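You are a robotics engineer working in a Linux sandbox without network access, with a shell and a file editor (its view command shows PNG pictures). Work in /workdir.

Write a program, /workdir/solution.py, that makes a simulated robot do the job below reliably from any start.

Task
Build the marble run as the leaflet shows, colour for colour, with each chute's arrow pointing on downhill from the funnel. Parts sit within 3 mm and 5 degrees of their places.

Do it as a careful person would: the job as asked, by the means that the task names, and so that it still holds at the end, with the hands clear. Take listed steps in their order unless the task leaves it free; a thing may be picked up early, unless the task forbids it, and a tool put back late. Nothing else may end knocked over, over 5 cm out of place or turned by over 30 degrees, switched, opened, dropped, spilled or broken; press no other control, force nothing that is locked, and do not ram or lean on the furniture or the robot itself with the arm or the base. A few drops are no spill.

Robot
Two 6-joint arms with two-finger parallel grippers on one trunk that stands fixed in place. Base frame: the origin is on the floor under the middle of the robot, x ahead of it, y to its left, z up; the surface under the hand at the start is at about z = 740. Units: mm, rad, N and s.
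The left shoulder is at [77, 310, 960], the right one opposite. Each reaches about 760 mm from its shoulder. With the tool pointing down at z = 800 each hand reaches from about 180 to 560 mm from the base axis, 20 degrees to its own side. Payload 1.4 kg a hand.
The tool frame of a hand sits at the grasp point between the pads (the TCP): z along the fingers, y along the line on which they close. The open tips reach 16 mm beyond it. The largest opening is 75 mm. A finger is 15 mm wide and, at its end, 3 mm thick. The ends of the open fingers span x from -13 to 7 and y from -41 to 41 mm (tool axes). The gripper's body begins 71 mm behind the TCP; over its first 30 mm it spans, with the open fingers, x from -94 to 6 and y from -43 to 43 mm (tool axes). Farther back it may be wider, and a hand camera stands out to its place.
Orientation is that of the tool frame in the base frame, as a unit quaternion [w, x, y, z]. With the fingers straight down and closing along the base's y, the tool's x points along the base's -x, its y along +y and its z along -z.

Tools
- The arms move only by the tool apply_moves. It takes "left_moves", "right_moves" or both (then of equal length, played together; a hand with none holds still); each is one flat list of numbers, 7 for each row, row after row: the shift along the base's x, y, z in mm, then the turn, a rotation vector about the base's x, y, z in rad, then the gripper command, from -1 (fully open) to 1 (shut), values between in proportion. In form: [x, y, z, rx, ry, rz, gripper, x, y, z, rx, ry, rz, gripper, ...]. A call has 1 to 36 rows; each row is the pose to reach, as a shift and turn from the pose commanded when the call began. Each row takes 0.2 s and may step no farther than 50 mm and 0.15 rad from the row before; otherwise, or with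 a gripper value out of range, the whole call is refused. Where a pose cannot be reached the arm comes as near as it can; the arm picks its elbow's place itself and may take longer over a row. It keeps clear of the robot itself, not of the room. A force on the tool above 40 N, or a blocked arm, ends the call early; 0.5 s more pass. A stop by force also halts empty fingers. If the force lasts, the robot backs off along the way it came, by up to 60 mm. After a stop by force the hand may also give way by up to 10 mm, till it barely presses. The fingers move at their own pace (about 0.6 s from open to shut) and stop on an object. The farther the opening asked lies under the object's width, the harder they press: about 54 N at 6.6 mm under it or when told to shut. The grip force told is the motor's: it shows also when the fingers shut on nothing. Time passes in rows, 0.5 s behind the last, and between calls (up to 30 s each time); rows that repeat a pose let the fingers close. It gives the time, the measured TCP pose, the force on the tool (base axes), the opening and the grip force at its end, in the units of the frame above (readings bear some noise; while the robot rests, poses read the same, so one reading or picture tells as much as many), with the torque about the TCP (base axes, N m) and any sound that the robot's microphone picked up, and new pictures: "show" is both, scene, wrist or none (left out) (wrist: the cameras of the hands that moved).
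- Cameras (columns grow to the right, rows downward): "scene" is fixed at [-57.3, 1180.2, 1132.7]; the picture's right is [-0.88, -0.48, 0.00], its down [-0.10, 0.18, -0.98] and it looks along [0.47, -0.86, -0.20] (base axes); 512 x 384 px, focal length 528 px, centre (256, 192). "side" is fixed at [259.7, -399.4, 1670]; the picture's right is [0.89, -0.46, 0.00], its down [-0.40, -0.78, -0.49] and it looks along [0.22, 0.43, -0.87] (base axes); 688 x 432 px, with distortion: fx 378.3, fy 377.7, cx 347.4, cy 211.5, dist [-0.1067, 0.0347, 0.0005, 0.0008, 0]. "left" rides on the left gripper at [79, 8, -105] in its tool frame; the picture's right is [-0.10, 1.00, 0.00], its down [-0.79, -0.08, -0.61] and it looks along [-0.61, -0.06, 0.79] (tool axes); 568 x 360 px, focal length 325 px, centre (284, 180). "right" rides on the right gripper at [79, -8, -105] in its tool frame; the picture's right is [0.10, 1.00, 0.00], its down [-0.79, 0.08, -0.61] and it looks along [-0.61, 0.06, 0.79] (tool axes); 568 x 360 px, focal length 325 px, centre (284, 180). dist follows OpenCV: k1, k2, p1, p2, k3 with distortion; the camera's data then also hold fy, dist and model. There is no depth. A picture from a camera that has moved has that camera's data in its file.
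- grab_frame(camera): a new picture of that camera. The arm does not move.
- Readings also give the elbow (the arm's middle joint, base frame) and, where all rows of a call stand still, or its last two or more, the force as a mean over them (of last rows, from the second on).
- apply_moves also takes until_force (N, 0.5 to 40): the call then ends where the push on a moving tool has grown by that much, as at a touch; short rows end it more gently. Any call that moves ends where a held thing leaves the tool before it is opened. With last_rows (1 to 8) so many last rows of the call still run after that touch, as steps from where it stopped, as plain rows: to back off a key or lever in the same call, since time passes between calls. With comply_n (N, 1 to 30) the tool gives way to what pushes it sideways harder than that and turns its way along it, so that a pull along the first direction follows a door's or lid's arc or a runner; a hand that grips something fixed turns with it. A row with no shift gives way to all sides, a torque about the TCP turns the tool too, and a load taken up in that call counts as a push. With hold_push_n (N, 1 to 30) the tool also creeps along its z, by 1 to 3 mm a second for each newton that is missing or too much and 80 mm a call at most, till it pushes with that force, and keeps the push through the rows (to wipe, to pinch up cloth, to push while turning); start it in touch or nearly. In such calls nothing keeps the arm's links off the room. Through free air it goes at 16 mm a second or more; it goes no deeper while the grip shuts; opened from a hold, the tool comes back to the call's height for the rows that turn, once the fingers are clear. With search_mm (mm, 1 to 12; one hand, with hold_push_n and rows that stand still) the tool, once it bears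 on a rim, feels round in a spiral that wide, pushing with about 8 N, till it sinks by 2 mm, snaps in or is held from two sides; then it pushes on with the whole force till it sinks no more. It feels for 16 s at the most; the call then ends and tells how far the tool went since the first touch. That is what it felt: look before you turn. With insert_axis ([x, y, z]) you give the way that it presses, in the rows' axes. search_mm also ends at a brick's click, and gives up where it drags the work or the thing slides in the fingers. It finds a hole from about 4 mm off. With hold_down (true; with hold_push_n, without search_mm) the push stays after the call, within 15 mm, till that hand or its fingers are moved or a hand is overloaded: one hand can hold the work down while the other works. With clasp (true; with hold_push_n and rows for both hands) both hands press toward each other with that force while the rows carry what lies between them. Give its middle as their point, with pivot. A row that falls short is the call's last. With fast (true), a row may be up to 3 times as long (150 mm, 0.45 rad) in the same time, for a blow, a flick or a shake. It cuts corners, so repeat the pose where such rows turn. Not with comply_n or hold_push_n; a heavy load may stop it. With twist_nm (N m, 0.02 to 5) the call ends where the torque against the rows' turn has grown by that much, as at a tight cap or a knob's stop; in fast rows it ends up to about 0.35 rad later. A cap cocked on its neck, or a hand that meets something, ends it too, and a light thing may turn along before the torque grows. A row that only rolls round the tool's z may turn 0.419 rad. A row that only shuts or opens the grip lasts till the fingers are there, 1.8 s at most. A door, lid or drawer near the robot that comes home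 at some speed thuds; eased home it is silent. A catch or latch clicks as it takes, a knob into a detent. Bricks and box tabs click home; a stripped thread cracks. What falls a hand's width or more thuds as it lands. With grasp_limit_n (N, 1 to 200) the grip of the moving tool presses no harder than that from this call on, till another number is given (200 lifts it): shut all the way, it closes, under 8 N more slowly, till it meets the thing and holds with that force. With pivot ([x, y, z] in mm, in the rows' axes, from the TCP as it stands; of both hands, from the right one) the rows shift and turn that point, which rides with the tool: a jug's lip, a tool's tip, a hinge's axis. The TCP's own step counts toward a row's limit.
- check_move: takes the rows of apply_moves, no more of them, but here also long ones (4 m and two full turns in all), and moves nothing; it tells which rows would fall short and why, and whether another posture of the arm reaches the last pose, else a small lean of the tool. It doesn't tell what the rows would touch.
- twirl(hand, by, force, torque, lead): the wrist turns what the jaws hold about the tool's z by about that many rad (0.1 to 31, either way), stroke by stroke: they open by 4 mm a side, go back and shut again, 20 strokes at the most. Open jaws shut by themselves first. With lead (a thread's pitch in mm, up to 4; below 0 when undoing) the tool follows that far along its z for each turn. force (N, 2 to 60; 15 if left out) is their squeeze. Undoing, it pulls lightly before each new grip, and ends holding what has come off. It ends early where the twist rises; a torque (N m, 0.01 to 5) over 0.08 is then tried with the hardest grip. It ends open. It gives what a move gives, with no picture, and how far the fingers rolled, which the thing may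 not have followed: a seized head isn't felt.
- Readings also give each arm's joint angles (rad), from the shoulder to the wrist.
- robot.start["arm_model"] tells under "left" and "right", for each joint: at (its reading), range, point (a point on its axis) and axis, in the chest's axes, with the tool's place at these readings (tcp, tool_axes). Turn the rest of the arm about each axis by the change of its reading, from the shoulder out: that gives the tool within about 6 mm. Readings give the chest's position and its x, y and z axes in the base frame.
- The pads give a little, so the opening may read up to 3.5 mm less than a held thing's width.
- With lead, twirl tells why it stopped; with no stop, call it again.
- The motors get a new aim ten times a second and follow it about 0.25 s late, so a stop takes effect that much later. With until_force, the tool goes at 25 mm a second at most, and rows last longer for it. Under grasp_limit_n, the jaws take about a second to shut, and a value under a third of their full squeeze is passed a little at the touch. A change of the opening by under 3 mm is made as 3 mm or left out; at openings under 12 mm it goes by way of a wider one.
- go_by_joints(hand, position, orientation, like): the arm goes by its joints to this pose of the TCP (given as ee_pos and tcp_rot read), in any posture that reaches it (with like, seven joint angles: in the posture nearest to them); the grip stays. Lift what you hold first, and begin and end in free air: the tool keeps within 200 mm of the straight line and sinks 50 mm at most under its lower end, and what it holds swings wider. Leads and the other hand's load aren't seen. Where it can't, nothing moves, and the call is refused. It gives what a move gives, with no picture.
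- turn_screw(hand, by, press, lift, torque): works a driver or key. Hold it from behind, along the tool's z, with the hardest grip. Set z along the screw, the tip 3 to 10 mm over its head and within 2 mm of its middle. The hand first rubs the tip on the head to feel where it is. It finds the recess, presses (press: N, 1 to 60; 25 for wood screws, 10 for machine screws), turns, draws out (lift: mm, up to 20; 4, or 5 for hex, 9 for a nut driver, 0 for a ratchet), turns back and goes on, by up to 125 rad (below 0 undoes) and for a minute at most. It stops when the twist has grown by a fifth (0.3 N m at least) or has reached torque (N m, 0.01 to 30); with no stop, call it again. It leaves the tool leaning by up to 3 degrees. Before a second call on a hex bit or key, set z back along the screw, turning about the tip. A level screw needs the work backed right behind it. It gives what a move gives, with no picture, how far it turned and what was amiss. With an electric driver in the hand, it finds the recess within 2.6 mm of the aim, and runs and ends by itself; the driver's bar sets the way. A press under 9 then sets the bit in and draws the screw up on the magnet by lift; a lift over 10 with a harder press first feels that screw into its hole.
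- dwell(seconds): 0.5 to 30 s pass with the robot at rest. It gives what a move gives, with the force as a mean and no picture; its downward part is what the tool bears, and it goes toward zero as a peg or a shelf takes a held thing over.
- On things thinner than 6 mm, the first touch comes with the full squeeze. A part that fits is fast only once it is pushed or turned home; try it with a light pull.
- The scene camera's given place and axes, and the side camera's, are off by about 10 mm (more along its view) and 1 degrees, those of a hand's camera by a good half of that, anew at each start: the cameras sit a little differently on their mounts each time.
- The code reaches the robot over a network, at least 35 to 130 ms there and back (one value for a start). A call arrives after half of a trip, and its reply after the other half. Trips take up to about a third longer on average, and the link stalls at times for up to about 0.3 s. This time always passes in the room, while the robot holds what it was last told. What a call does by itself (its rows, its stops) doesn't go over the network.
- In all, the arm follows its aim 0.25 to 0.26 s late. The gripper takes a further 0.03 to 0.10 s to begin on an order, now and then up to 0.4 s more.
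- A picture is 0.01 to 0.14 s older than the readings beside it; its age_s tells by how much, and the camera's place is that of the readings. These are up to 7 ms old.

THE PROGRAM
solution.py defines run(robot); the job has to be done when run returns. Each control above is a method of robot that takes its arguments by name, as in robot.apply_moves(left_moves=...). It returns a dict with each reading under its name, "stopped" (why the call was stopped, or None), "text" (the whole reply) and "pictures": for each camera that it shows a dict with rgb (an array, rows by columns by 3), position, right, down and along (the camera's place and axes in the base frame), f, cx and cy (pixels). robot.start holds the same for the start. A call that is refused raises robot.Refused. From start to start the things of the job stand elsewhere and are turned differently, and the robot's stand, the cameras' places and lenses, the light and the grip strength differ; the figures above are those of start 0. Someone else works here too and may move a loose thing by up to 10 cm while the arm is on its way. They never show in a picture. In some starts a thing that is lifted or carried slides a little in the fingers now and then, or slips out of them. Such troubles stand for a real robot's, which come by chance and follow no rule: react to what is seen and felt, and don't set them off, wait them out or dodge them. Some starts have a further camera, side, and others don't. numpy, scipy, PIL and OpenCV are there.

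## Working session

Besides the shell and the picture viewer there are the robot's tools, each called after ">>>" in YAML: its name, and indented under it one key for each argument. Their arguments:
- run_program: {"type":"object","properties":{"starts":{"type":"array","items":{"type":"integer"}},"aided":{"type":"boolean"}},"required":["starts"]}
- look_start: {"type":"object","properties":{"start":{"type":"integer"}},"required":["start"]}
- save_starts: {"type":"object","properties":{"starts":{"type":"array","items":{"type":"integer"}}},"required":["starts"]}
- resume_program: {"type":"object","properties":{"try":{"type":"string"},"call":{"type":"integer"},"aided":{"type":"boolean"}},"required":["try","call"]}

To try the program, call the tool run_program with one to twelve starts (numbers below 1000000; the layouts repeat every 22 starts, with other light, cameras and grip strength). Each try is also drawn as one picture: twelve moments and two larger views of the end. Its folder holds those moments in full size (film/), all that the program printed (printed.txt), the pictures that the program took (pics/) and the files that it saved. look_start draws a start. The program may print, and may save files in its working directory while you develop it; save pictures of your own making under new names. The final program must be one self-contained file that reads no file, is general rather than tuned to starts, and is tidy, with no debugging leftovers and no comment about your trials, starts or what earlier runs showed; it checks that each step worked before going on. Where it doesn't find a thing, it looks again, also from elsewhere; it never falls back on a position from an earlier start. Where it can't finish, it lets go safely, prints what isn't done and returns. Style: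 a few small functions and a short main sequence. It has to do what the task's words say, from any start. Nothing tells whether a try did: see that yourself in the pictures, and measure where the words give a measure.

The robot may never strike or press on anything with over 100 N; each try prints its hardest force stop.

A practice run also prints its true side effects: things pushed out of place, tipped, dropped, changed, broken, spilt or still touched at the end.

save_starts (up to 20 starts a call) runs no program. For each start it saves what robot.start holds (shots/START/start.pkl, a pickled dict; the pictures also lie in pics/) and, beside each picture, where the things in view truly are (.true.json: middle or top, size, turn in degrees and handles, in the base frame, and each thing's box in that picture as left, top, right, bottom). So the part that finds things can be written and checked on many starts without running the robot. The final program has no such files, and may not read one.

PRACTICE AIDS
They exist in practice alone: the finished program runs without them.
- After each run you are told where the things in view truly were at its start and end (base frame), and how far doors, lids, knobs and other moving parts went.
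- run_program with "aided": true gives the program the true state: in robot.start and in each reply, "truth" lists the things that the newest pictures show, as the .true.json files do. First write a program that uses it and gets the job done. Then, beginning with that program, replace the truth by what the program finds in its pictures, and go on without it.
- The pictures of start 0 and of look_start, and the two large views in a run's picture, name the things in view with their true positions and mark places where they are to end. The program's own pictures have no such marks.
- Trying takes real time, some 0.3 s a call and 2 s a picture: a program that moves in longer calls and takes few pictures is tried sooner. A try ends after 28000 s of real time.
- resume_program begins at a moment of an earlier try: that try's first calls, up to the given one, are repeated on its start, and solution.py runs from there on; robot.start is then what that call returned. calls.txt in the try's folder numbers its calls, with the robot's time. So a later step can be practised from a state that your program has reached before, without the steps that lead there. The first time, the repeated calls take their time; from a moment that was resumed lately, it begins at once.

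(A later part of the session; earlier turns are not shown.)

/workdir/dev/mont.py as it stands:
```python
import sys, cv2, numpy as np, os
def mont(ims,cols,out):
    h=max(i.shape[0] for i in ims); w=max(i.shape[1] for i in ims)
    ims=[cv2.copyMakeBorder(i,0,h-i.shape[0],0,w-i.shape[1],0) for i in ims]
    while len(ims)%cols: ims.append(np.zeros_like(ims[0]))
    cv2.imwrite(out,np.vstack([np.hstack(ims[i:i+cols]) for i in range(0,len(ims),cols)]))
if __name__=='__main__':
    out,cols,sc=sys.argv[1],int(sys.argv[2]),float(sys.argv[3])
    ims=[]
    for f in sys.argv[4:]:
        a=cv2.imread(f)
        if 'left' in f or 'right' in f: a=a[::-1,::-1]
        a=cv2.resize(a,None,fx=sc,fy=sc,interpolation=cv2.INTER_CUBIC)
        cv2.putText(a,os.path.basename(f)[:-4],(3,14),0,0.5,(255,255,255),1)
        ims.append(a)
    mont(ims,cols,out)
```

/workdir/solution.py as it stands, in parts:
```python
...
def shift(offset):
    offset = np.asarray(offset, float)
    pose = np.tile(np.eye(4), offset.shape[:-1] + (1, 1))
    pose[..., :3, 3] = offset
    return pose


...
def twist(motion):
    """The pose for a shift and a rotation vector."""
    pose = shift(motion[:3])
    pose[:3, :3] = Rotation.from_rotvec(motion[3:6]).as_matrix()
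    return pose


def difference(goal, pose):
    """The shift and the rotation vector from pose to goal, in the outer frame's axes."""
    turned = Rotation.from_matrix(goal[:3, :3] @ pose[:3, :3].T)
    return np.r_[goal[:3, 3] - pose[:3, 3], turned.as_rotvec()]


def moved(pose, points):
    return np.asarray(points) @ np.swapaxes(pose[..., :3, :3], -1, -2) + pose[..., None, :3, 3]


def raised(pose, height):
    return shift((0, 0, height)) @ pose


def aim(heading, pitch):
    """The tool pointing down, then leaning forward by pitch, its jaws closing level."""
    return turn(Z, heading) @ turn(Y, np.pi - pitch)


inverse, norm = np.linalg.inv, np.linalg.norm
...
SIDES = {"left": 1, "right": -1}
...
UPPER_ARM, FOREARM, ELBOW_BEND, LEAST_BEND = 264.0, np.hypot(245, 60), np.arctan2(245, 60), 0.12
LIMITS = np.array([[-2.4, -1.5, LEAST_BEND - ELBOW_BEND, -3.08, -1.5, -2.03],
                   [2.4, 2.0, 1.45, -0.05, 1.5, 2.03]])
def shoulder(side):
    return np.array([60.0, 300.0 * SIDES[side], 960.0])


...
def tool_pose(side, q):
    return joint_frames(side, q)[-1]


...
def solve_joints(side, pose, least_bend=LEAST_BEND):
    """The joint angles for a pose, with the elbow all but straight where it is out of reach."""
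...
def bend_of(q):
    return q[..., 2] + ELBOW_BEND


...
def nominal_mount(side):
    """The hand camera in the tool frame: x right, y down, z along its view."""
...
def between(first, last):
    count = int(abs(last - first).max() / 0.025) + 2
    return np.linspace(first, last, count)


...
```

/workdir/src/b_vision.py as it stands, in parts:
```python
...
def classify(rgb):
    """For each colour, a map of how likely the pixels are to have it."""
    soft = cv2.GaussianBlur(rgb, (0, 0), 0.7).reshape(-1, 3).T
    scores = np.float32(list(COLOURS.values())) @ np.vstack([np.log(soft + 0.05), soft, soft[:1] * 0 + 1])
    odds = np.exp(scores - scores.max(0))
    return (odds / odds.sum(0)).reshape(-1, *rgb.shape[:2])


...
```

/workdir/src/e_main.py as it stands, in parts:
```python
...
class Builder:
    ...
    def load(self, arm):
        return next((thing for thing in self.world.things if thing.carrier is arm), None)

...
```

View /workdir/tmp/g.png

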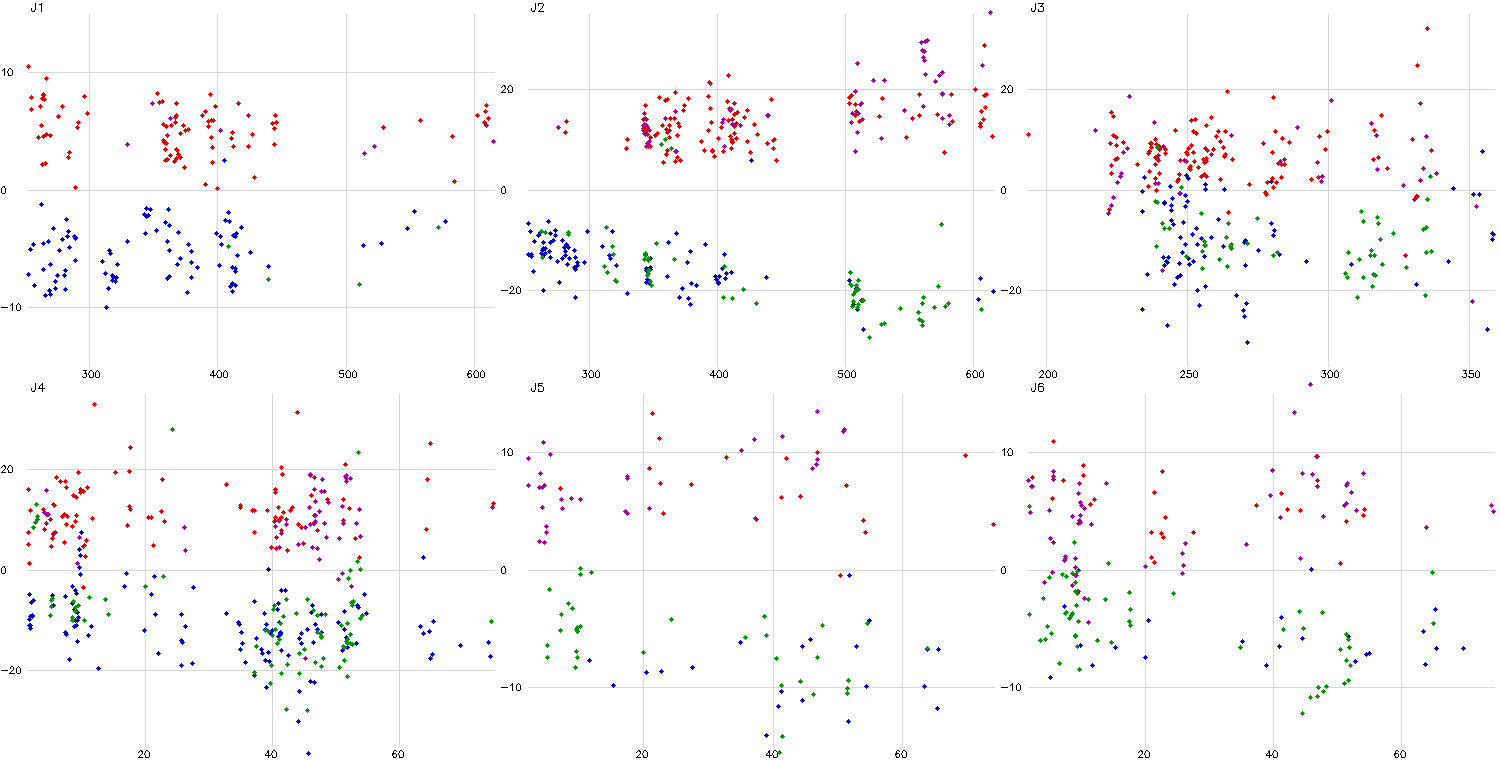

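```bash
cd /workdir && cp -r src src_v1 && cat > src/d_arm.py <<'E'


# ---------------------------------------------------------------- moving an arm

# How far the joints' readings may be off.
JOINT_ERROR = np.radians([0.6, 0.6, 0.6, 3.3, 1.2, 2.6])
# How far each joint trails its command going up and going down, and how that grows with the reach.
LAGS = np.array([[5.2, 5, 6.5, 11, 7, 5.5], [5.2, 4, 11, 11, 7, 5.5]]) / 1000
LAGS_BY_REACH = np.outer([18e-6, 30e-6], np.eye(6)[1])
# The least step that each joint takes, and the step not worth taking.
LEAST_STEP, STILL = np.array([[4, 6, 6, 5, 5, 5], [2, 4, 4, 3, 3, 3]]) / 1000
SHOULDER_LIFT = np.eye(6)[1]


class Trouble(Exception):
    """A step did not go as planned."""


class Arm:
    """One arm: its readings, the estimate of their error (a shift, and an angle for each joint)
    and its motions."""

    carrier = None

    def __init__(self, robot, side):
        self.robot, self.side = robot, side
        self.mount, self.located, self.parked = nominal_mount(side), False, False
        self.error, self.change = np.zeros(9), np.zeros(9)
        self.read(robot.start)
        self.command = self.last_look = self.reading
        self.grip, self.way = -1.0, np.zeros(6)

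    def read(self, reply):
        """Takes the joint readings, refined by the finer reading of the tool's position."""
        s, self.angles = SIDES[self.side], reply[f"{self.side}_joint angles"]
        q = np.delete(self.angles, 2) - np.pi / 2 * np.array([0, 0, 1, 1, 1, 0])
        q = q * (-s, 1, 1, 1, s, s)
        position = tool_pose(self.side, q)[:3, 3]
        rows = jacobian(self.side, q, position)[:3]
        missing = reply[f"{self.side}_ee_pos"] - position
        self.reading = q + rows.T @ np.linalg.solve(rows @ rows.T + 1e4 * np.eye(3), missing)
        self.gap = reply[f"{self.side}_finger_gap"]
        self.correct(0)

    def correct(self, change):
        self.error = self.error + change
        self.pose = self.pose_at(self.reading)

    def pose_at(self, q):
        return shift(self.error[:3]) @ tool_pose(self.side, q + self.error[3:])

    def readings_at(self, pose, least_bend=LEAST_BEND):
        return solve_joints(self.side, shift(-self.error[:3]) @ pose, least_bend) - self.error[3:]

    def joints_for(self, pose, least_bend=LEAST_BEND):
        """The readings at which the hand has a pose, or comes nearest without locking the elbow."""
        slack = bend_of(self.reading) ** 2 - bend_of(solve_joints(self.side, self.pose)) ** 2
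        least_bend = max(least_bend, 0.15 + 0.8 * np.clip(slack, 0, 0.4))
        return np.clip(self.readings_at(pose, least_bend), LIMITS[0] + 0.02, LIMITS[1] - 0.02)

    def leeway(self, pose):
        """How far the joints stay from their limits, allowing for the reach the error costs."""
        real, read = solve_joints(self.side, pose), self.readings_at(pose)
        lost = 1.8 * np.maximum(bend_of(real) ** 2 - bend_of(read) ** 2, 0)
        return np.min([leeway(real), leeway(read), bend_of(real) - LEAST_BEND - lost], 0)

    def jacobian(self, point):
        return jacobian(self.side, self.reading + self.error[3:], point - self.error[:3])

    def motion(self):
        """The twist about the origin that each element of a correction gives the hand."""
        return np.hstack([np.eye(6, 3), self.jacobian(np.zeros(3))])

    def spread(self, q, level, turns):
        """The covariance of errors that shift the hand, or turn the joints about its place at q."""
        rows = jacobian(self.side, q, tool_pose(self.side, q)[:3, 3])[:3]
        modes = np.block([[level * np.eye(3), -rows * turns], [np.zeros((6, 3)), np.diag(turns)]])
        return modes @ modes.T

    def first_spread(self):
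        usual = solve_joints(self.side, stance(self.side, 0, 400, 850, 0.1))
        return self.spread(usual, 3, JOINT_ERROR)

    def drift(self):
        """The covariance by which the error may have changed since the last picture."""
        both, self.last_look = np.array([self.last_look, self.reading]), self.reading
        travel = norm(both[1] - both[0])
        level = 0.3 + 2 * min(travel, 0.8) + 3 * np.ptp(stretch(both))
        play = np.diag(np.r_[0, 0, 0, 1, 2, 1, 0, 0, 0] * 0.0015 * min(50 * travel, 1)) ** 2
        return play + self.spread(self.reading, level, np.full(6, 0.001 + 0.004 * min(travel, 1)))

    def anchor(self):
        """Makes the pose that is read the commanded one."""
        pose, self.command, self.way = tool_pose(self.side, self.reading), self.reading, np.zeros(6)
        quaternion = np.roll(Rotation.from_matrix(pose[:3, :3]).as_quat(), 1)
        self.read(self.robot.go_by_joints(hand=self.side, position=pose[:3, 3].tolist(),
                                          orientation=quaternion.tolist(), like=list(self.angles)))

    def send(self, commands, **options):
        """Commands a row for each set of joint angles, and returns the reply."""
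        for first in range(0, len(commands), 30):
            rows = np.clip(commands[first:first + 30], *LIMITS)
            origin = tool_pose(self.side, self.command)
            moves = [(*difference(pose, origin), self.grip) for pose in tool_pose(self.side, rows)]
            options[f"{self.side}_moves"] = np.ravel(moves).tolist()
            reply = self.robot.apply_moves(**options)
            self.read(reply)
            self.command = rows[-1]
            if reply["stopped"]:
                self.anchor()
                raise Trouble(reply["stopped"])
        return reply

    def picture(self):
        return self.send([self.command], show="wrist")["pictures"][self.side]["rgb"]

    def open(self, gap):
        self.grip = 1 - 2 * gap / 75
        self.send([self.command] * 3)

    def follow(self, path):
        """Runs through joint angles, each joint commanded ahead by what its friction holds back."""
        start, rows, self.parked = self.reading, [], False
        lead, travel = self.command - start, abs(path - start).max(0)
        for step, q in zip(np.diff(np.vstack([start, path]), axis=0), path):
            way = np.where((travel > STILL) & (abs(step) > 4e-4), np.sign(step), self.way)
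            reach = norm((tool_pose(self.side, q)[:3, 3] - shoulder(self.side))[:2])
            usual = np.where(way > 0, *(LAGS + reach * LAGS_BY_REACH))
            kept = np.maximum(lead * way, 0.7 * usual)
            lead = way * np.where((way != self.way) | (abs(q - start) > 0.03), usual, kept)
            rows.append(np.where(travel > STILL, q + lead, self.command))
            self.way = way
        self.send(rows)

    def run(self, path, pace):
        """Follows a path at so many mm a row, easing in and out, and slower where it stretches."""
        path = np.vstack([self.reading, path])
        steps = norm(np.diff(tool_pose(self.side, path)[:, :3, 3], axis=0), axis=1)
        done = np.cumsum(steps) - steps / 2
        pace = np.minimum(pace, np.sqrt(9 + 8 * np.minimum(done, steps.sum() - done)))
        rows = np.max([steps / pace, norm(np.diff(path, axis=0), axis=1) / 0.09,
                       11 * abs(np.diff(stretch(path)))], 0)
        times = np.r_[0, np.cumsum(rows + 1e-6)]
        ticks = np.linspace(0, times[-1], int(times[-1]) + 2)[1:]
        self.follow(np.transpose([np.interp(ticks, times, angles) for angles in path.T]))

    def line(self, *poses, pace=8):
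        """Moves the hand in straight lines through the poses."""
        path, start = [], self.pose
        for pose in poses:
            change = difference(pose, start)
            for share in np.linspace(0, 1, int(norm(change[:3]) / 3) + 3)[1:]:
                path.append(twist(share * change * (0, 0, 0, 1, 1, 1)) @ start)
                path[-1][:3, 3] = start[:3, 3] + share * change[:3]
            start = pose
        self.run(self.joints_for(np.array(path)), pace)

    def misses(self, goal, points, weights):
        """How far points of the tool frame are from their goals, and how the joints move them."""
        here = moved(self.pose, points)
        rows = np.vstack([self.jacobian(point)[:3] for point in here]) * weights.reshape(-1, 1)
        return ((moved(goal, points) - here) * weights).ravel(), rows

    def nudge(self, error, rows):
        """Lessens an error by a step of as few joints as will do. Tells whether one would."""
        options = []
        for chosen in map(np.array, product((0, 1), repeat=6)):
            some = rows * chosen
            step = np.linalg.solve(some.T @ some + 400 * np.eye(6), some.T @ error)
            step = np.sign(step.round(6)) * np.maximum(abs(step), LEAST_STEP)
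            scatter = norm(some * 0.4 * LEAST_STEP)
            options.append((np.hypot(norm(error - rows @ step), scatter), step))
        step = min(options, key=lambda option: option[0])[1]
        if step.any():
            self.follow(self.reading + np.array([step, step]))
        return step.any()

    def dip(self, point, depth):
        """Lowers a point by the shoulder alone, so that no other joint's friction comes in."""
        angle = -depth / self.jacobian(point)[Z] .dot(SHOULDER_LIFT)
        self.run([self.reading + angle * SHOULDER_LIFT], 3)


def stretch(q):
    """Grows as the elbow straightens, and with it the arm's give, which takes time to settle."""
    return 1 / (bend_of(q) + 0.1)


def stance(side, heading, reach, height, pitch):
    """A pose of the hand by the arm's heading inward, its reach, its height and its pitch."""
    heading = -SIDES[side] * heading
    x, y, _ = shoulder(side)
    position = x + reach * np.cos(heading), y + reach * np.sin(heading), height
    return shift(position) @ aim(heading, pitch)
E
cat > dev/x2.py <<'E'

import pickle
def run(robot):
    out=[]; rng=np.random.default_rng(1); np.set_printoptions(precision=1,suppress=True,linewidth=200)
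    for side in SIDES:
        a=Arm(robot,side); a.anchor(); a.open(0)
        for i in range(8):
            reach,p=rng.uniform(430,640),0; p=np.clip((reach-420)/220*.6+.35,.3,1); goal=stance(side,rng.uniform(0,.5),reach,rng.uniform(880,960),p)
            if a.leeway(raised(goal,30))<.15: continue
            a.run(between(a.reading,a.joints_for(raised(goal,22))),25)
            goal=shift((*rng.normal(0,2,2),0))@goal
            foot=moved(inverse(goal),[goal[:3,3]+(0,0,-38),goal[:3,3]+(0,0,12)]); W=np.array([(1,1,1),(.2,.2,0)])
            a.line(raised(shift((*(goal[:2,3]-shoulder(side)[:2])/reach*7*(960-goal[2,3]+38)/reach,0))@goal,7)); E=[]
            for k in range(6):
                e,R=a.misses(goal,foot,W); c=R[:,1]/norm(R[:,1]); P=np.eye(len(e))-np.outer(c,c); E.append(norm(P@e))
                if E[-1]<.7 or not a.nudge(P@e,P@R): break
            h=(moved(a.pose,foot)-moved(goal,foot))[0]; q0=a.reading
            a.dip(moved(a.pose,foot)[0],h[2]+0); d=(moved(a.pose,foot)-moved(goal,foot))[0]
            print(side,int(reach),np.array(E),'h',h,'after',d,'dq',1000*(a.reading-q0))
        a.run(between(a.reading,a.joints_for(stance(side,-.5,280,1000,.1))),25)
E
cat src/[a-d]*.py dev/x2.py > solution.py
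```

```text
(no output)
```

>>> run_program:
  starts: [3]
  aided: true

```text
start 3: the program ran to its end; ended at 130 s after 82 calls; force stops 0; side effects: none; picture: runs/017_start3/film.png
truly, at the start (base frame, mm): marble run base middle [571.0, 51.0, 755.0], turned -91.0 degrees; red column middle [484.0, 225.0, 769.0], turned -100.0 degrees; red column middle [723.0, 21.0, 769.0], turned -65.0 degrees; red column middle [539.0, 400.0, 769.0], turned -111.0 degrees; blue column middle [499.0, -85.0, 769.0], turned -78.0 degrees; blue column middle [476.0, 289.0, 769.0], turned -106.0 degrees; yellow column middle [515.0, -310.0, 769.0], turned -68.0 degrees; green column middle [544.0, 223.0, 769.0], turned -101.0 degrees; orange chute middle [612.0, 307.0, 769.0], turned -99.0 degrees; purple chute middle [534.0, -196.0, 769.0], turned 84.0 degrees; teal chute middle [600.0, -210.0, 769.0], turned -87.0 degrees; yellow funnel middle [723.0, 270.0, 768.0], turned -76.0 degrees; pink turret middle [406.0, -162.0, 768.0], turned -94.0 degrees; pink turret middle [540.0, 290.0, 768.0], turned -90.0 degrees; pink turret middle [701.0, -218.0, 768.0], turned -92.0 degrees
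truly, at the end (base frame, mm): marble run base middle [571.0, 51.0, 755.0], turned -91.0 degrees; red column middle [484.0, 225.0, 769.0], turned -100.0 degrees; red column middle [723.0, 21.0, 769.0], turned -65.0 degrees; red column middle [539.0, 400.0, 769.0], turned -111.0 degrees; blue column middle [499.0, -85.0, 769.0], turned -78.0 degrees; blue column middle [476.0, 289.0, 769.0], turned -106.0 degrees; yellow column middle [515.0, -310.0, 769.0], turned -68.0 degrees; green column middle [544.0, 223.0, 769.0], turned -101.0 degrees; orange chute middle [612.0, 307.0, 769.0], turned -99.0 degrees; purple chute middle [534.0, -196.0, 769.0], turned 84.0 degrees; teal chute middle [600.0, -210.0, 769.0], turned -87.0 degrees; yellow funnel middle [723.0, 270.0, 768.0], turned -76.0 degrees; pink turret middle [406.0, -162.0, 768.0], turned -94.0 degrees; pink turret middle [540.0, 290.0, 768.0], turned -90.0 degrees; pink turret middle [701.0, -218.0, 768.0], turned -92.0 degrees
left 537 [1.  0.7] h [ 1.6 -0.3  6.2] after [ 1.2 -0.7  2.1] dq [-1.1  5.9  5.6 -8.8 -0.   0. ]
left 518 [1.3 2.  0.6] h [ 1.3 -0.5  5.1] after [ 1.2 -0.6  0.4] dq [ 0.2  7.4  5.1 -8.1 -0.9 -0. ]
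left 588 [0.9 0.9 0.8 0.3] h [ 0.9 -0.5  6.2] after [0.6 0.4 2.5] dq [ 0.9  5.8  1.7 -1.8 -0.8 -5.1]
left 525 [2.2 0.2] h [1.  0.1 6.3] after [-0.3  0.5 -0.1] dq [ 0.7 10.5  4.  -2.9 -0.1  0. ]
left 587 [1.1 0.6] h [ 1.5 -0.5  8.6] after [ 1.3 -0.8  0.3] dq [-0.9 14.6  2.  -6.2  3.7  7.1]
left 582 [1.7 1.3 1.  0.7] h [ 1.2 -0.4  3.9] after [0.1 0.4 1.3] dq [ 1.5  0.5  7.3 -3.9 -2.1  0. ]
left 454 [0.9 1.  1.8 1.4 1.2 0.5] h [ 0.8 -0.4  3.2] after [ 1.9 -0.6  2.2] dq [ 0.4  2.3  0.8 -5.3  0.1  2. ]
left 438 [1.2 1.4 0.6] h [0.9 0.2 3.6] after [0.6 0.1 1.2] dq [-0.3  4.6  1.7 -2.1  1.9  7. ]
right 609 [1.8 0.6] h [-0.   0.   3.6] after [0.1 0.  2.9] dq [-0.1  1.7 -0.3 -1.1 -0.   0. ]
right 537 [1.2 0.4] h [1.4 0.6 6.3] after [1.1 0.6 0.5] dq [ 0.3 12.   0.  -4.   0.1 -0. ]
right 595 [1.3 1.  0.5] h [0.7 0.5 5.6] after [ 0.5  0.5 -1.8] dq [ 0.4 11.5  4.2 -6.5 -0.9 -0. ]
right 609 [1.1 4.4 0.7] h [-0.   0.6  8.8] after [0.3 1.3 1.7] dq [  0.8   9.4   9.2 -14.    0.2  -0.1]
right 431 [1.1 0.3] h [ 0.7 -0.   5.9] after [ 0.5 -0.2  3.1] dq [ 0.3  6.5  0.6 -1.1  0.1  4. ]
right 475 [0.8 0.7] h [1.3 0.5 7.9] after [1.  0.4 0.5] dq [ 1.3 14.1  4.3 -5.7 -0.9  7. ]
right 531 [1.4 0.9 0.3] h [1.1 0.2 6.3] after [ 0.3 -0.7 -2.5] dq [ 0.5 17.3  0.3 -1.4 -1.9  5. ]
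right 571 [0.5] h [0.9 0.  6.8] after [-0.2  0.6 -2.5] dq [  1.6  11.2  12.4 -12.2  -1.5  -5.1]
```

```bash
cd /workdir && cat runs/017_start3/printed.txt
```

```text
left 537 [1.  0.7] h [ 1.6 -0.3  6.2] after [ 1.2 -0.7  2.1] dq [-1.1  5.9  5.6 -8.8 -0.   0. ]
left 518 [1.3 2.  0.6] h [ 1.3 -0.5  5.1] after [ 1.2 -0.6  0.4] dq [ 0.2  7.4  5.1 -8.1 -0.9 -0. ]
left 588 [0.9 0.9 0.8 0.3] h [ 0.9 -0.5  6.2] after [0.6 0.4 2.5] dq [ 0.9  5.8  1.7 -1.8 -0.8 -5.1]
left 525 [2.2 0.2] h [1.  0.1 6.3] after [-0.3  0.5 -0.1] dq [ 0.7 10.5  4.  -2.9 -0.1  0. ]
left 587 [1.1 0.6] h [ 1.5 -0.5  8.6] after [ 1.3 -0.8  0.3] dq [-0.9 14.6  2.  -6.2  3.7  7.1]
left 582 [1.7 1.3 1.  0.7] h [ 1.2 -0.4  3.9] after [0.1 0.4 1.3] dq [ 1.5  0.5  7.3 -3.9 -2.1  0. ]
left 454 [0.9 1.  1.8 1.4 1.2 0.5] h [ 0.8 -0.4  3.2] after [ 1.9 -0.6  2.2] dq [ 0.4  2.3  0.8 -5.3  0.1  2. ]
left 438 [1.2 1.4 0.6] h [0.9 0.2 3.6] after [0.6 0.1 1.2] dq [-0.3  4.6  1.7 -2.1  1.9  7. ]
right 609 [1.8 0.6] h [-0.   0.   3.6] after [0.1 0.  2.9] dq [-0.1  1.7 -0.3 -1.1 -0.   0. ]
right 537 [1.2 0.4] h [1.4 0.6 6.3] after [1.1 0.6 0.5] dq [ 0.3 12.   0.  -4.   0.1 -0. ]
right 595 [1.3 1.  0.5] h [0.7 0.5 5.6] after [ 0.5  0.5 -1.8] dq [ 0.4 11.5  4.2 -6.5 -0.9 -0. ]
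right 609 [1.1 4.4 0.7] h [-0.   0.6  8.8] after [0.3 1.3 1.7] dq [  0.8   9.4   9.2 -14.    0.2  -0.1]
right 431 [1.1 0.3] h [ 0.7 -0.   5.9] after [ 0.5 -0.2  3.1] dq [ 0.3  6.5  0.6 -1.1  0.1  4. ]
right 475 [0.8 0.7] h [1.3 0.5 7.9] after [1.  0.4 0.5] dq [ 1.3 14.1  4.3 -5.7 -0.9  7. ]
right 531 [1.4 0.9 0.3] h [1.1 0.2 6.3] after [ 0.3 -0.7 -2.5] dq [ 0.5 17.3  0.3 -1.4 -1.9  5. ]
right 571 [0.5] h [0.9 0.  6.8] after [-0.2  0.6 -2.5] dq [  1.6  11.2  12.4 -12.2  -1.5  -5.1]
```

```bash
cd /workdir && python - <<'E'
import re
s=open('src/d_arm.py').read()
a=s.index('        start, rows, self.parked'); b=s.index('    def run(')
s=s[:a]+'''        start, rows, self.parked = self.reading, [], False
        moving, way = abs(path - start).max(0) > STILL, np.zeros(6)
        for step, q in zip(np.diff(np.vstack([start, path]), axis=0), path):
            way = np.where(moving & (abs(step) > 4e-4), np.sign(step), way)
            reach = norm((tool_pose(self.side, q)[:3, 3] - shoulder(self.side))[:2])
            up, down = LAGS + reach * LAGS_BY_REACH
            rows.append(q + (up - down) / 2 + way * (up + down) / 2)
        self.send(rows)

'''+s[b:]
open('src/d_arm.py','w').write(s)
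E
sed -i 's/for i in range(8)/for i in range(12)/' dev/x2.py; cat src/[a-d]*.py dev/x2.py > solution.py
```

```text
(no output)
```

>>> run_program:
  starts: [3]
  aided: true

```text
start 3: the program ran to its end; ended at 181 s after 114 calls; force stops 0; side effects: none; picture: runs/018_start3/film.png
truly, at the start (base frame, mm): marble run base middle [571.0, 51.0, 755.0], turned -91.0 degrees; red column middle [484.0, 225.0, 769.0], turned -100.0 degrees; red column middle [723.0, 21.0, 769.0], turned -65.0 degrees; red column middle [539.0, 400.0, 769.0], turned -111.0 degrees; blue column middle [499.0, -85.0, 769.0], turned -78.0 degrees; blue column middle [476.0, 289.0, 769.0], turned -106.0 degrees; yellow column middle [515.0, -310.0, 769.0], turned -68.0 degrees; green column middle [544.0, 223.0, 769.0], turned -101.0 degrees; orange chute middle [612.0, 307.0, 769.0], turned -99.0 degrees; purple chute middle [534.0, -196.0, 769.0], turned 84.0 degrees; teal chute middle [600.0, -210.0, 769.0], turned -87.0 degrees; yellow funnel middle [723.0, 270.0, 768.0], turned -76.0 degrees; pink turret middle [406.0, -162.0, 768.0], turned -94.0 degrees; pink turret middle [540.0, 290.0, 768.0], turned -90.0 degrees; pink turret middle [701.0, -218.0, 768.0], turned -92.0 degrees
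truly, at the end (base frame, mm): marble run base middle [571.0, 51.0, 755.0], turned -91.0 degrees; red column middle [484.0, 225.0, 769.0], turned -100.0 degrees; red column middle [723.0, 21.0, 769.0], turned -65.0 degrees; red column middle [539.0, 400.0, 769.0], turned -111.0 degrees; blue column middle [499.0, -85.0, 769.0], turned -78.0 degrees; blue column middle [476.0, 289.0, 769.0], turned -106.0 degrees; yellow column middle [515.0, -310.0, 769.0], turned -68.0 degrees; green column middle [544.0, 223.0, 769.0], turned -101.0 degrees; orange chute middle [612.0, 307.0, 769.0], turned -99.0 degrees; purple chute middle [534.0, -196.0, 769.0], turned 84.0 degrees; teal chute middle [600.0, -210.0, 769.0], turned -87.0 degrees; yellow funnel middle [723.0, 270.0, 768.0], turned -76.0 degrees; pink turret middle [406.0, -162.0, 768.0], turned -94.0 degrees; pink turret middle [540.0, 290.0, 768.0], turned -90.0 degrees; pink turret middle [701.0, -218.0, 768.0], turned -92.0 degrees
left 537 [1.2 3.8 0.8 0.8 2.8 0.9] h [ 3.1 -1.7 12.7] after [ 0.7 -0.8 -1.3] dq [-0.1 27.4 -0.3 -0.4 -2.  -2. ]
left 518 [2.  0.2] h [ 1.2 -0.6  8.1] after [-0.2 -1.   2. ] dq [-1.8 11.6  0.8 -0.   0.4  1.9]
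left 588 [1.3 0.9 0.8 0.6] h [ 0.7 -0.1  9. ] after [-0.3  1.7  0.6] dq [ 3.1 12.7  4.4 -3.8 -2.  -0. ]
left 525 [1.1 0.7] h [ 1.9 -0.2  8.5] after [-0.1 -0.6 -1.4] dq [-1.6 19.4 -0.2  1.7  2.1  2. ]
left 587 [1.1 1.3 0.7] h [0.4 0.2 8.1] after [0.2 1.9 2.4] dq [ 3.3 10.1  0.4 -1.6 -1.6 -0.1]
left 582 [0.2] h [ 1.  -0.4  7.3] after [-0.6 -0.3 -0.7] dq [-0.7 13.7  0.6  0.6  0.4 -0.1]
left 454 [0.6] h [ 0.3 -0.3  7.7] after [-0.5 -0.8  1.6] dq [-1.5 13.2  1.4 -1.8  0.2 -0. ]
left 438 [0.6] h [ 1.8 -0.9  9.2] after [-0.1 -0.9  0.7] dq [-1.1 19.7  0.3  1.1 -0.   0. ]
left 609 [0.5] h [ 1.6 -0.1  8.9] after [0.6 1.9 1.2] dq [ 2.6 12.2  1.3  0.2 -0.1  0. ]
left 537 [1.8 0.3] h [ 1.2 -0.4  8.1] after [-0.4 -0.4  0.5] dq [-1.2 13.2  3.1 -3.3  0.3 -0.1]
left 595 [1.5 0.7] h [ 0.5 -0.7  6.4] after [ 0.  -0.5  2.3] dq [ 0.8  6.9  0.3  0.3 -1.8 -0.1]
left 609 [0.6] h [ 0.8 -0.5  5.1] after [ 0.7 -0.1  1.5] dq [ 1.   2.9  7.2 -6.8 -1.3  1.1]
right 431 [1.1 1.  1.  0.8 0.5] h [0.5 0.5 7.1] after [-0.5  0.3  0.8] dq [ 0.3 13.9  2.3 -1.6  0.1 -0. ]
right 475 [1.6 1.7 0.9 0.7] h [0.  0.4 6.5] after [ 0.2 -0.9  3.9] dq [-3.4  4.6  2.  -1.8  1.8  0. ]
right 531 [0.6] h [ 1.3 -0.1  7.7] after [ 0.4 -0.9 -0.2] dq [-0.9 16.  -1.1  0.8  0.4 -0.1]
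right 571 [1.3 1.5 2.1 1.  0.9 0.1] h [0.6 0.3 7.3] after [ 0.2 -0.8 -2.5] dq [-1.4 17.4  0.9 -1.3 -0.1  0. ]
right 481 [1.4 0.4] h [1.7 0.4 7.3] after [ 0.1 -0.2  0.9] dq [ 0.2 13.4  0.6  0.8 -0.9 -2. ]
right 603 [1.2 0.6] h [ 1.5 -0.2  7.6] after [ 0.4  1.  -2. ] dq [ 2.7 17.6 -1.8 -0.1 -2.1 -1. ]
right 467 [1.3 0.7] h [1.3 0.2 8.3] after [-0.  -0.4  0.7] dq [-0.5 17.8 -1.1 -0.9 -0.2  0. ]
right 452 [0.2] h [1.4 0.4 8. ] after [-0.3 -0.1  0.2] dq [ 0.1 17.2  1.4 -0.1  0.  -0. ]
right 520 [1.  0.6] h [0.4 0.  8. ] after [-1.  -2.1 -1.6] dq [-2.6 15.3  5.9 -1.7  0.4  0.9]
right 544 [1.1 2.2 1.1 0.8 0.5] h [0.4 0.4 7.2] after [0.2 0.7 0.1] dq [ 1.4 14.2 -1.2  0.3 -2.2  0. ]
right 445 [1.7 0.5] h [0.7 0.6 8.8] after [-0.5  0.8  2.4] dq [ 1.  15.6 -1.4  2.8 -0.4  0.1]
right 509 [0.5] h [ 1.  -0.2  9.3] after [-0.3 -0.8  0.1] dq [-0.5 16.5  3.9 -2.4  0.5  1.9]
```

```bash
cd /workdir && python dev/mont.py tmp/m.jpg 3 0.9 runs/015_start3/v0{04,08,13,15,72,46}.jpg
```

```text
(no output)
```

View /workdir/tmp/m.jpg

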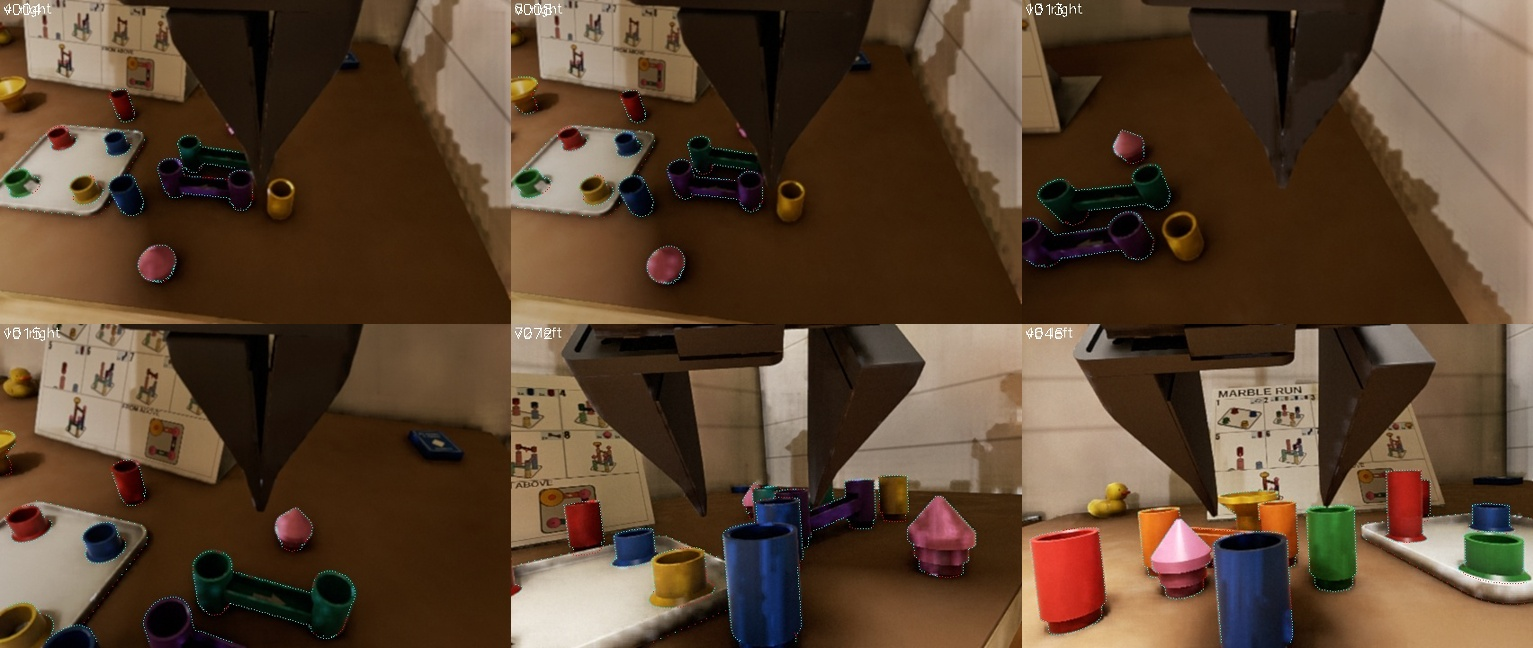

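```bash
cd /workdir && ls dev/ tmp | head -120; cat dev/c3.py dev/c4.py; cat > dev/h1.py <<'E'
import sys,glob,pickle; sys.path.insert(0,'dev')
for f in sorted(glob.glob('src/[ab]*.py')): exec(compile(open(f).read(),f,'exec'))
PAL=np.uint8([(0,0,255),(0,128,255),(0,255,255),(0,200,0),(160,160,0),(255,60,0),(160,0,120),(200,150,255),(230,230,230),(40,40,40)])
L=pickle.load(open('runs/015_start3/log.pkl','rb')); out=[]
for c in (14,43):
    rgb=cv2.imdecode(L[c][2]['pictures']['right']['rgb'],1); s=classify(rgb.astype(np.float32)/255)
    out.append(np.hstack([rgb[::-1,::-1,::-1],PAL[s.argmax(0)][::-1,::-1]]))
cv2.imwrite('tmp/m.jpg',np.vstack(out))
E
python dev/h1.py
```

```text
dev/:
an3.py
c1.py
c2.py
c3.py
c4.py
d1.py
e1.py
e2.py
e3.py
e4.py
e5.py
e6.py
e7.py
e8.py
explib.py
f1.py
f2.py
f3.py
f4.py
g1.py
g2.py
g3.py
g4.py
k1.py
k2.py
kin.py
lay.py
lib1.py
m1.py
m2.py
m3.py
m4.py
m5.py
mk.sh
mont.py
ov.py
p1.py
p2.py
plot.py
replay.py
t1.py
t2.py
t3.py
top.py
tr.py
v1.py
v2.py
v3.py
vis0.py
wrap.py
x1.py
x2.py

tmp:
W_f1.npy
W_f2.npy
W_f3.npy
W_f4.npy
W_f5.npy
a.png
b.png
data.pkl
data2.pkl
err.pkl
err2.pkl
finger.pkl
fit_0.png
fit_1.png
fit_12.png
fit_14.png
fit_17.png
fit_20.png
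fit_26.png
fit_3.png
g.png
ims.pkl
labelled.pkl
m.jpg
m.png
mount.pkl
o1
o2
px.npy
side0.png
side1.png
t1.txt
import numpy as np,pickle
from scipy.optimize import minimize
np.set_printoptions(precision=3,suppress=True,linewidth=200)
D=np.load('tmp/px.npy'); rng=np.random.default_rng(0)
y=D[:,3].astype(int); keep=(y!=10); D=D[keep]; y=y[keep]; y[y==11]=8
# balance over classes and starts
w=np.zeros(len(y))
for c in range(10):
    for s in np.unique(D[:,4]):
        m=(y==c)&(D[:,4]==s)
        if m.any(): w[m]=min(m.sum(),1500)/m.sum()
    w[y==c]*=(3 if c==9 else 2 if c==8 else 1)/w[y==c].sum()
i=rng.choice(len(y),120000,p=w/w.sum()); X=D[i,:3].astype(float)/255; y=y[i]
X*=np.exp(rng.normal(0,.02,X.shape)); X=np.clip(X,0,1)
def f1(X): s=np.sqrt(X+.01); return np.c_[s,np.ones(len(X))]
def f2(X): s=np.sqrt(X+.01); return np.c_[s,X,np.ones(len(X))]
def f3(X): s=np.log(X+.05); return np.c_[s,X,np.ones(len(X))]
def f4(X): s=X/(X.max(1,keepdims=True)+.03); return np.c_[s,X,np.ones(len(X))]
def f5(X): s=X/(X.sum(1,keepdims=True)+.05); return np.c_[s,np.sqrt(X),np.ones(len(X))]
for f in (f1,f2,f3,f4,f5):
    F=f(X); mu=F.mean(0); mu[-1]=0; Lc=np.linalg.cholesky((F-mu).T@(F-mu)/len(F)); A=np.linalg.inv(Lc).T; Fw=(F-mu)@A; Y=np.eye(10)[y]
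    def loss(W):
        W=W.reshape(-1,10); z=Fw@W; z-=z.max(1,keepdims=True); p=np.exp(z); p/=p.sum(1,keepdims=True)
        py=p[np.arange(len(y)),y]; k=py/(py+.01); Wr=(A@W)[:-1]
        g=Fw.T@((p-Y)*k[:,None])/len(y); g+=A[:-1].T@(2*2e-7*Wr)
        return -np.log(py+.01).mean()+2e-7*(Wr**2).sum(),g.ravel()
    W0=np.linalg.lstsq(Fw,Y*5,rcond=None)[0]
    s=minimize(loss,W0.ravel(),jac=True,method='L-BFGS-B',options=dict(maxiter=500)); W=A@s.x.reshape(-1,10); W[-1]-=mu@W
    pr=(F@W).argmax(1); print(f.__name__,s.fun,[round((pr[y==c]==c).mean(),3) for c in range(10)])
    np.save('tmp/W_%s.npy'%f.__name__,W-W[:,9:])
import sys; sys.path.insert(0,'dev')
import numpy as np,pickle,cv2
from mont import mont
np.set_printoptions(precision=1,suppress=True,linewidth=200)
W=np.load('tmp/W_f3.npy'); print(W.T)
data=pickle.load(open('tmp/labelled.pkl','rb'))
cols=np.array([(0,0,255),(0,128,255),(0,255,255),(0,200,0),(200,200,0),(255,0,0),(200,0,160),(200,150,255),(200,200,200),(30,45,60)])
ims=[]
pics=[data[i]['cam']['rgb'] for i in (3,80,100,130,150,205,230,245)]
L=pickle.load(open('runs/007_start0/log.pkl','rb')); pics.append([e[2]['pictures']['left']['rgb'] for e in L[1:] if e[2].get('pictures')][7])
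L=pickle.load(open('runs/010_start0/log.pkl','rb')); pics.append(L[-1][2]['pictures']['left']['rgb'])
for a in pics:
    X=cv2.GaussianBlur(a.astype(np.float32)/255,(0,0),.7); z=np.log(X+.05)@W[:3]+X@W[3:6]+W[6]; p=np.exp(z-z.max(2,keepdims=True)); p/=p.sum(2,keepdims=True)
    ims+=[a[::-1,::-1,::-1],(p@cols).astype(np.uint8)[::-1,::-1]]
mont([cv2.resize(i,None,fx=.8,fy=.8,interpolation=cv2.INTER_AREA) for i in ims],4,'tmp/m.png')
```

View /workdir/tmp/m.jpg

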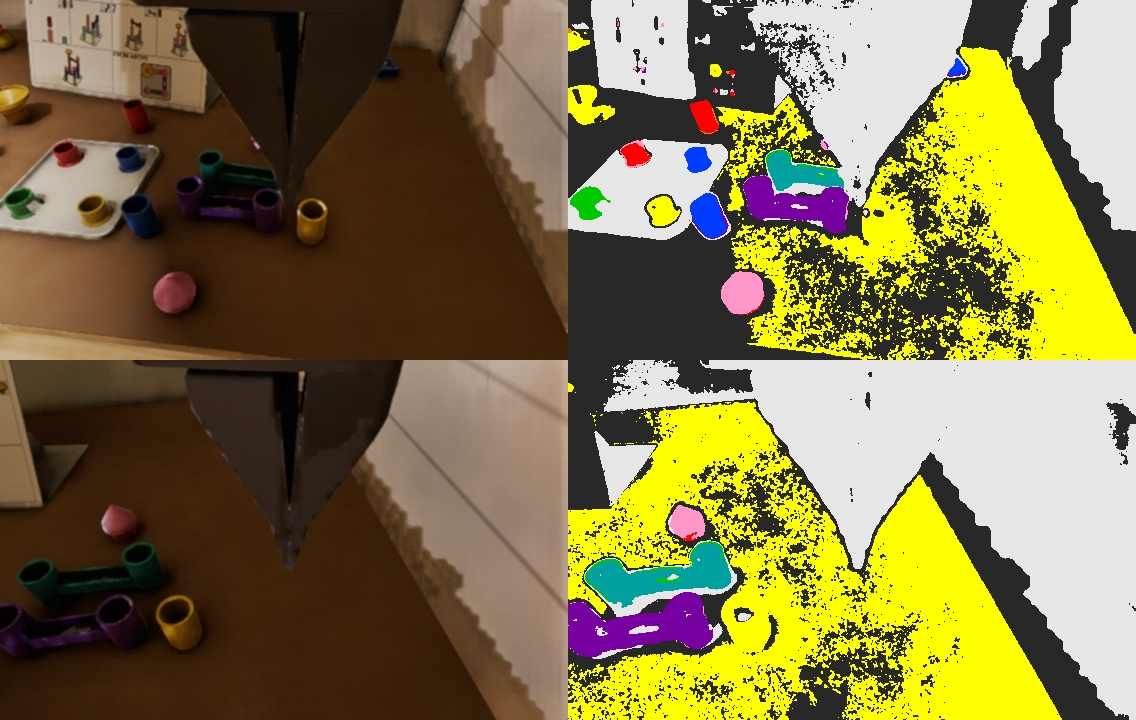

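```bash
cd /workdir && cat dev/c2.py | head -30; python - <<'E'
import pickle,cv2,numpy as np
ims=[]
for s in range(40):
    P=pickle.load(open(f'shots/{s}/start.pkl','rb'))['pictures']
    for h in('left','right'):
        im=cv2.resize(P[h]['rgb'][::-1,::-1,::-1],(190,120),interpolation=cv2.INTER_AREA); cv2.putText(im,f'{s}{h[0]}',(2,12),0,.4,(255,255,255)); ims.append(im)
cv2.imwrite('tmp/m.jpg',np.vstack([np.hstack(ims[i:i+8]) for i in range(0,80,8)]))
E
```

```text
import sys; sys.path.insert(0,'dev')
from vis0 import *
from mont import mont
data=pickle.load(open('tmp/labelled.pkl','rb')); rng=np.random.default_rng(0); rows=[]
for n,d in enumerate(data):
    cam=Cam.__new__(Cam); cam.__dict__=d['cam']; things=[Thing(*t) for t in d['things']]
    items,lab=render(cam,things); col=np.array([COL.index(it[2]) for it in items]+[9])[lab].astype(np.uint8)
    v,u=np.mgrid[:360,:568]; ray=np.dstack([(u-cam.c[0])/cam.f,(v-cam.c[1])/cam.f,np.ones_like(u)])@cam.R.T
    X=cam.p+ray*((740-cam.p[2])/np.minimum(ray[...,2:],-1e-3)); tab=(X[...,0]>370)&(X[...,0]<790)&(abs(X[...,1])<480)
    col[(col==9)&~tab]=10; col[d['block']>0]=11
    img=cv2.GaussianBlur(cam.rgb.astype(np.float32),(0,0),.7); med=np.median(img[col==9],0) if (col==9).sum()>500 else np.full(3,np.nan)
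    for c in range(12):
        m=cv2.erode((col==c).astype(np.uint8),np.ones((5,5) if c!=11 else (13,13),np.uint8))>0
        if c==9: near=cv2.dilate((col<9).astype(np.uint8),np.ones((21,21),np.uint8))>0; m&=near|(rng.random(m.shape)<.1)
        px=img[m]
        if len(px): px=px[rng.permutation(len(px))[:400 if c!=9 else 1200]]; rows.append(np.c_[px,np.full(len(px),c),np.full(len(px),d['s']),np.full(len(px),n),np.tile(med,(len(px),1))])
D=np.vstack(rows).astype(np.float32); np.save('tmp/px.npy',D); print(D.shape)
hsv=cv2.cvtColor(D[None,:,:3]/255,cv2.COLOR_RGB2HSV)[0]
cols=[(0,0,255),(0,128,255),(0,255,255),(0,200,0),(200,200,0),(255,0,0),(200,0,160),(200,150,255),(255,255,255),(60,90,120),(90,90,90),(0,60,0)]
ims=[]
for lo,hi in ((0,.15),(.15,.3),(.3,.55),(.55,.85),(.85,1.01)):
    im=np.zeros((330,1440,3),np.uint8); i=rng.permutation(len(D))[:900000]; i=i[(hsv[i,2]>=lo)&(hsv[i,2]<hi)&(D[i,3]!=10)]
    im[(329-hsv[i,1]*325).astype(int),(((hsv[i,0]+60)%360)*4).astype(int)%1440]=np.array(cols)[D[i,3].astype(int)]
    for hh in range(-60,300,20): cv2.putText(im,str(hh),((hh+60)*4,325),0,.35,(255,255,255))
    ims.append(im)
mont(ims,1,'tmp/m.png')
```

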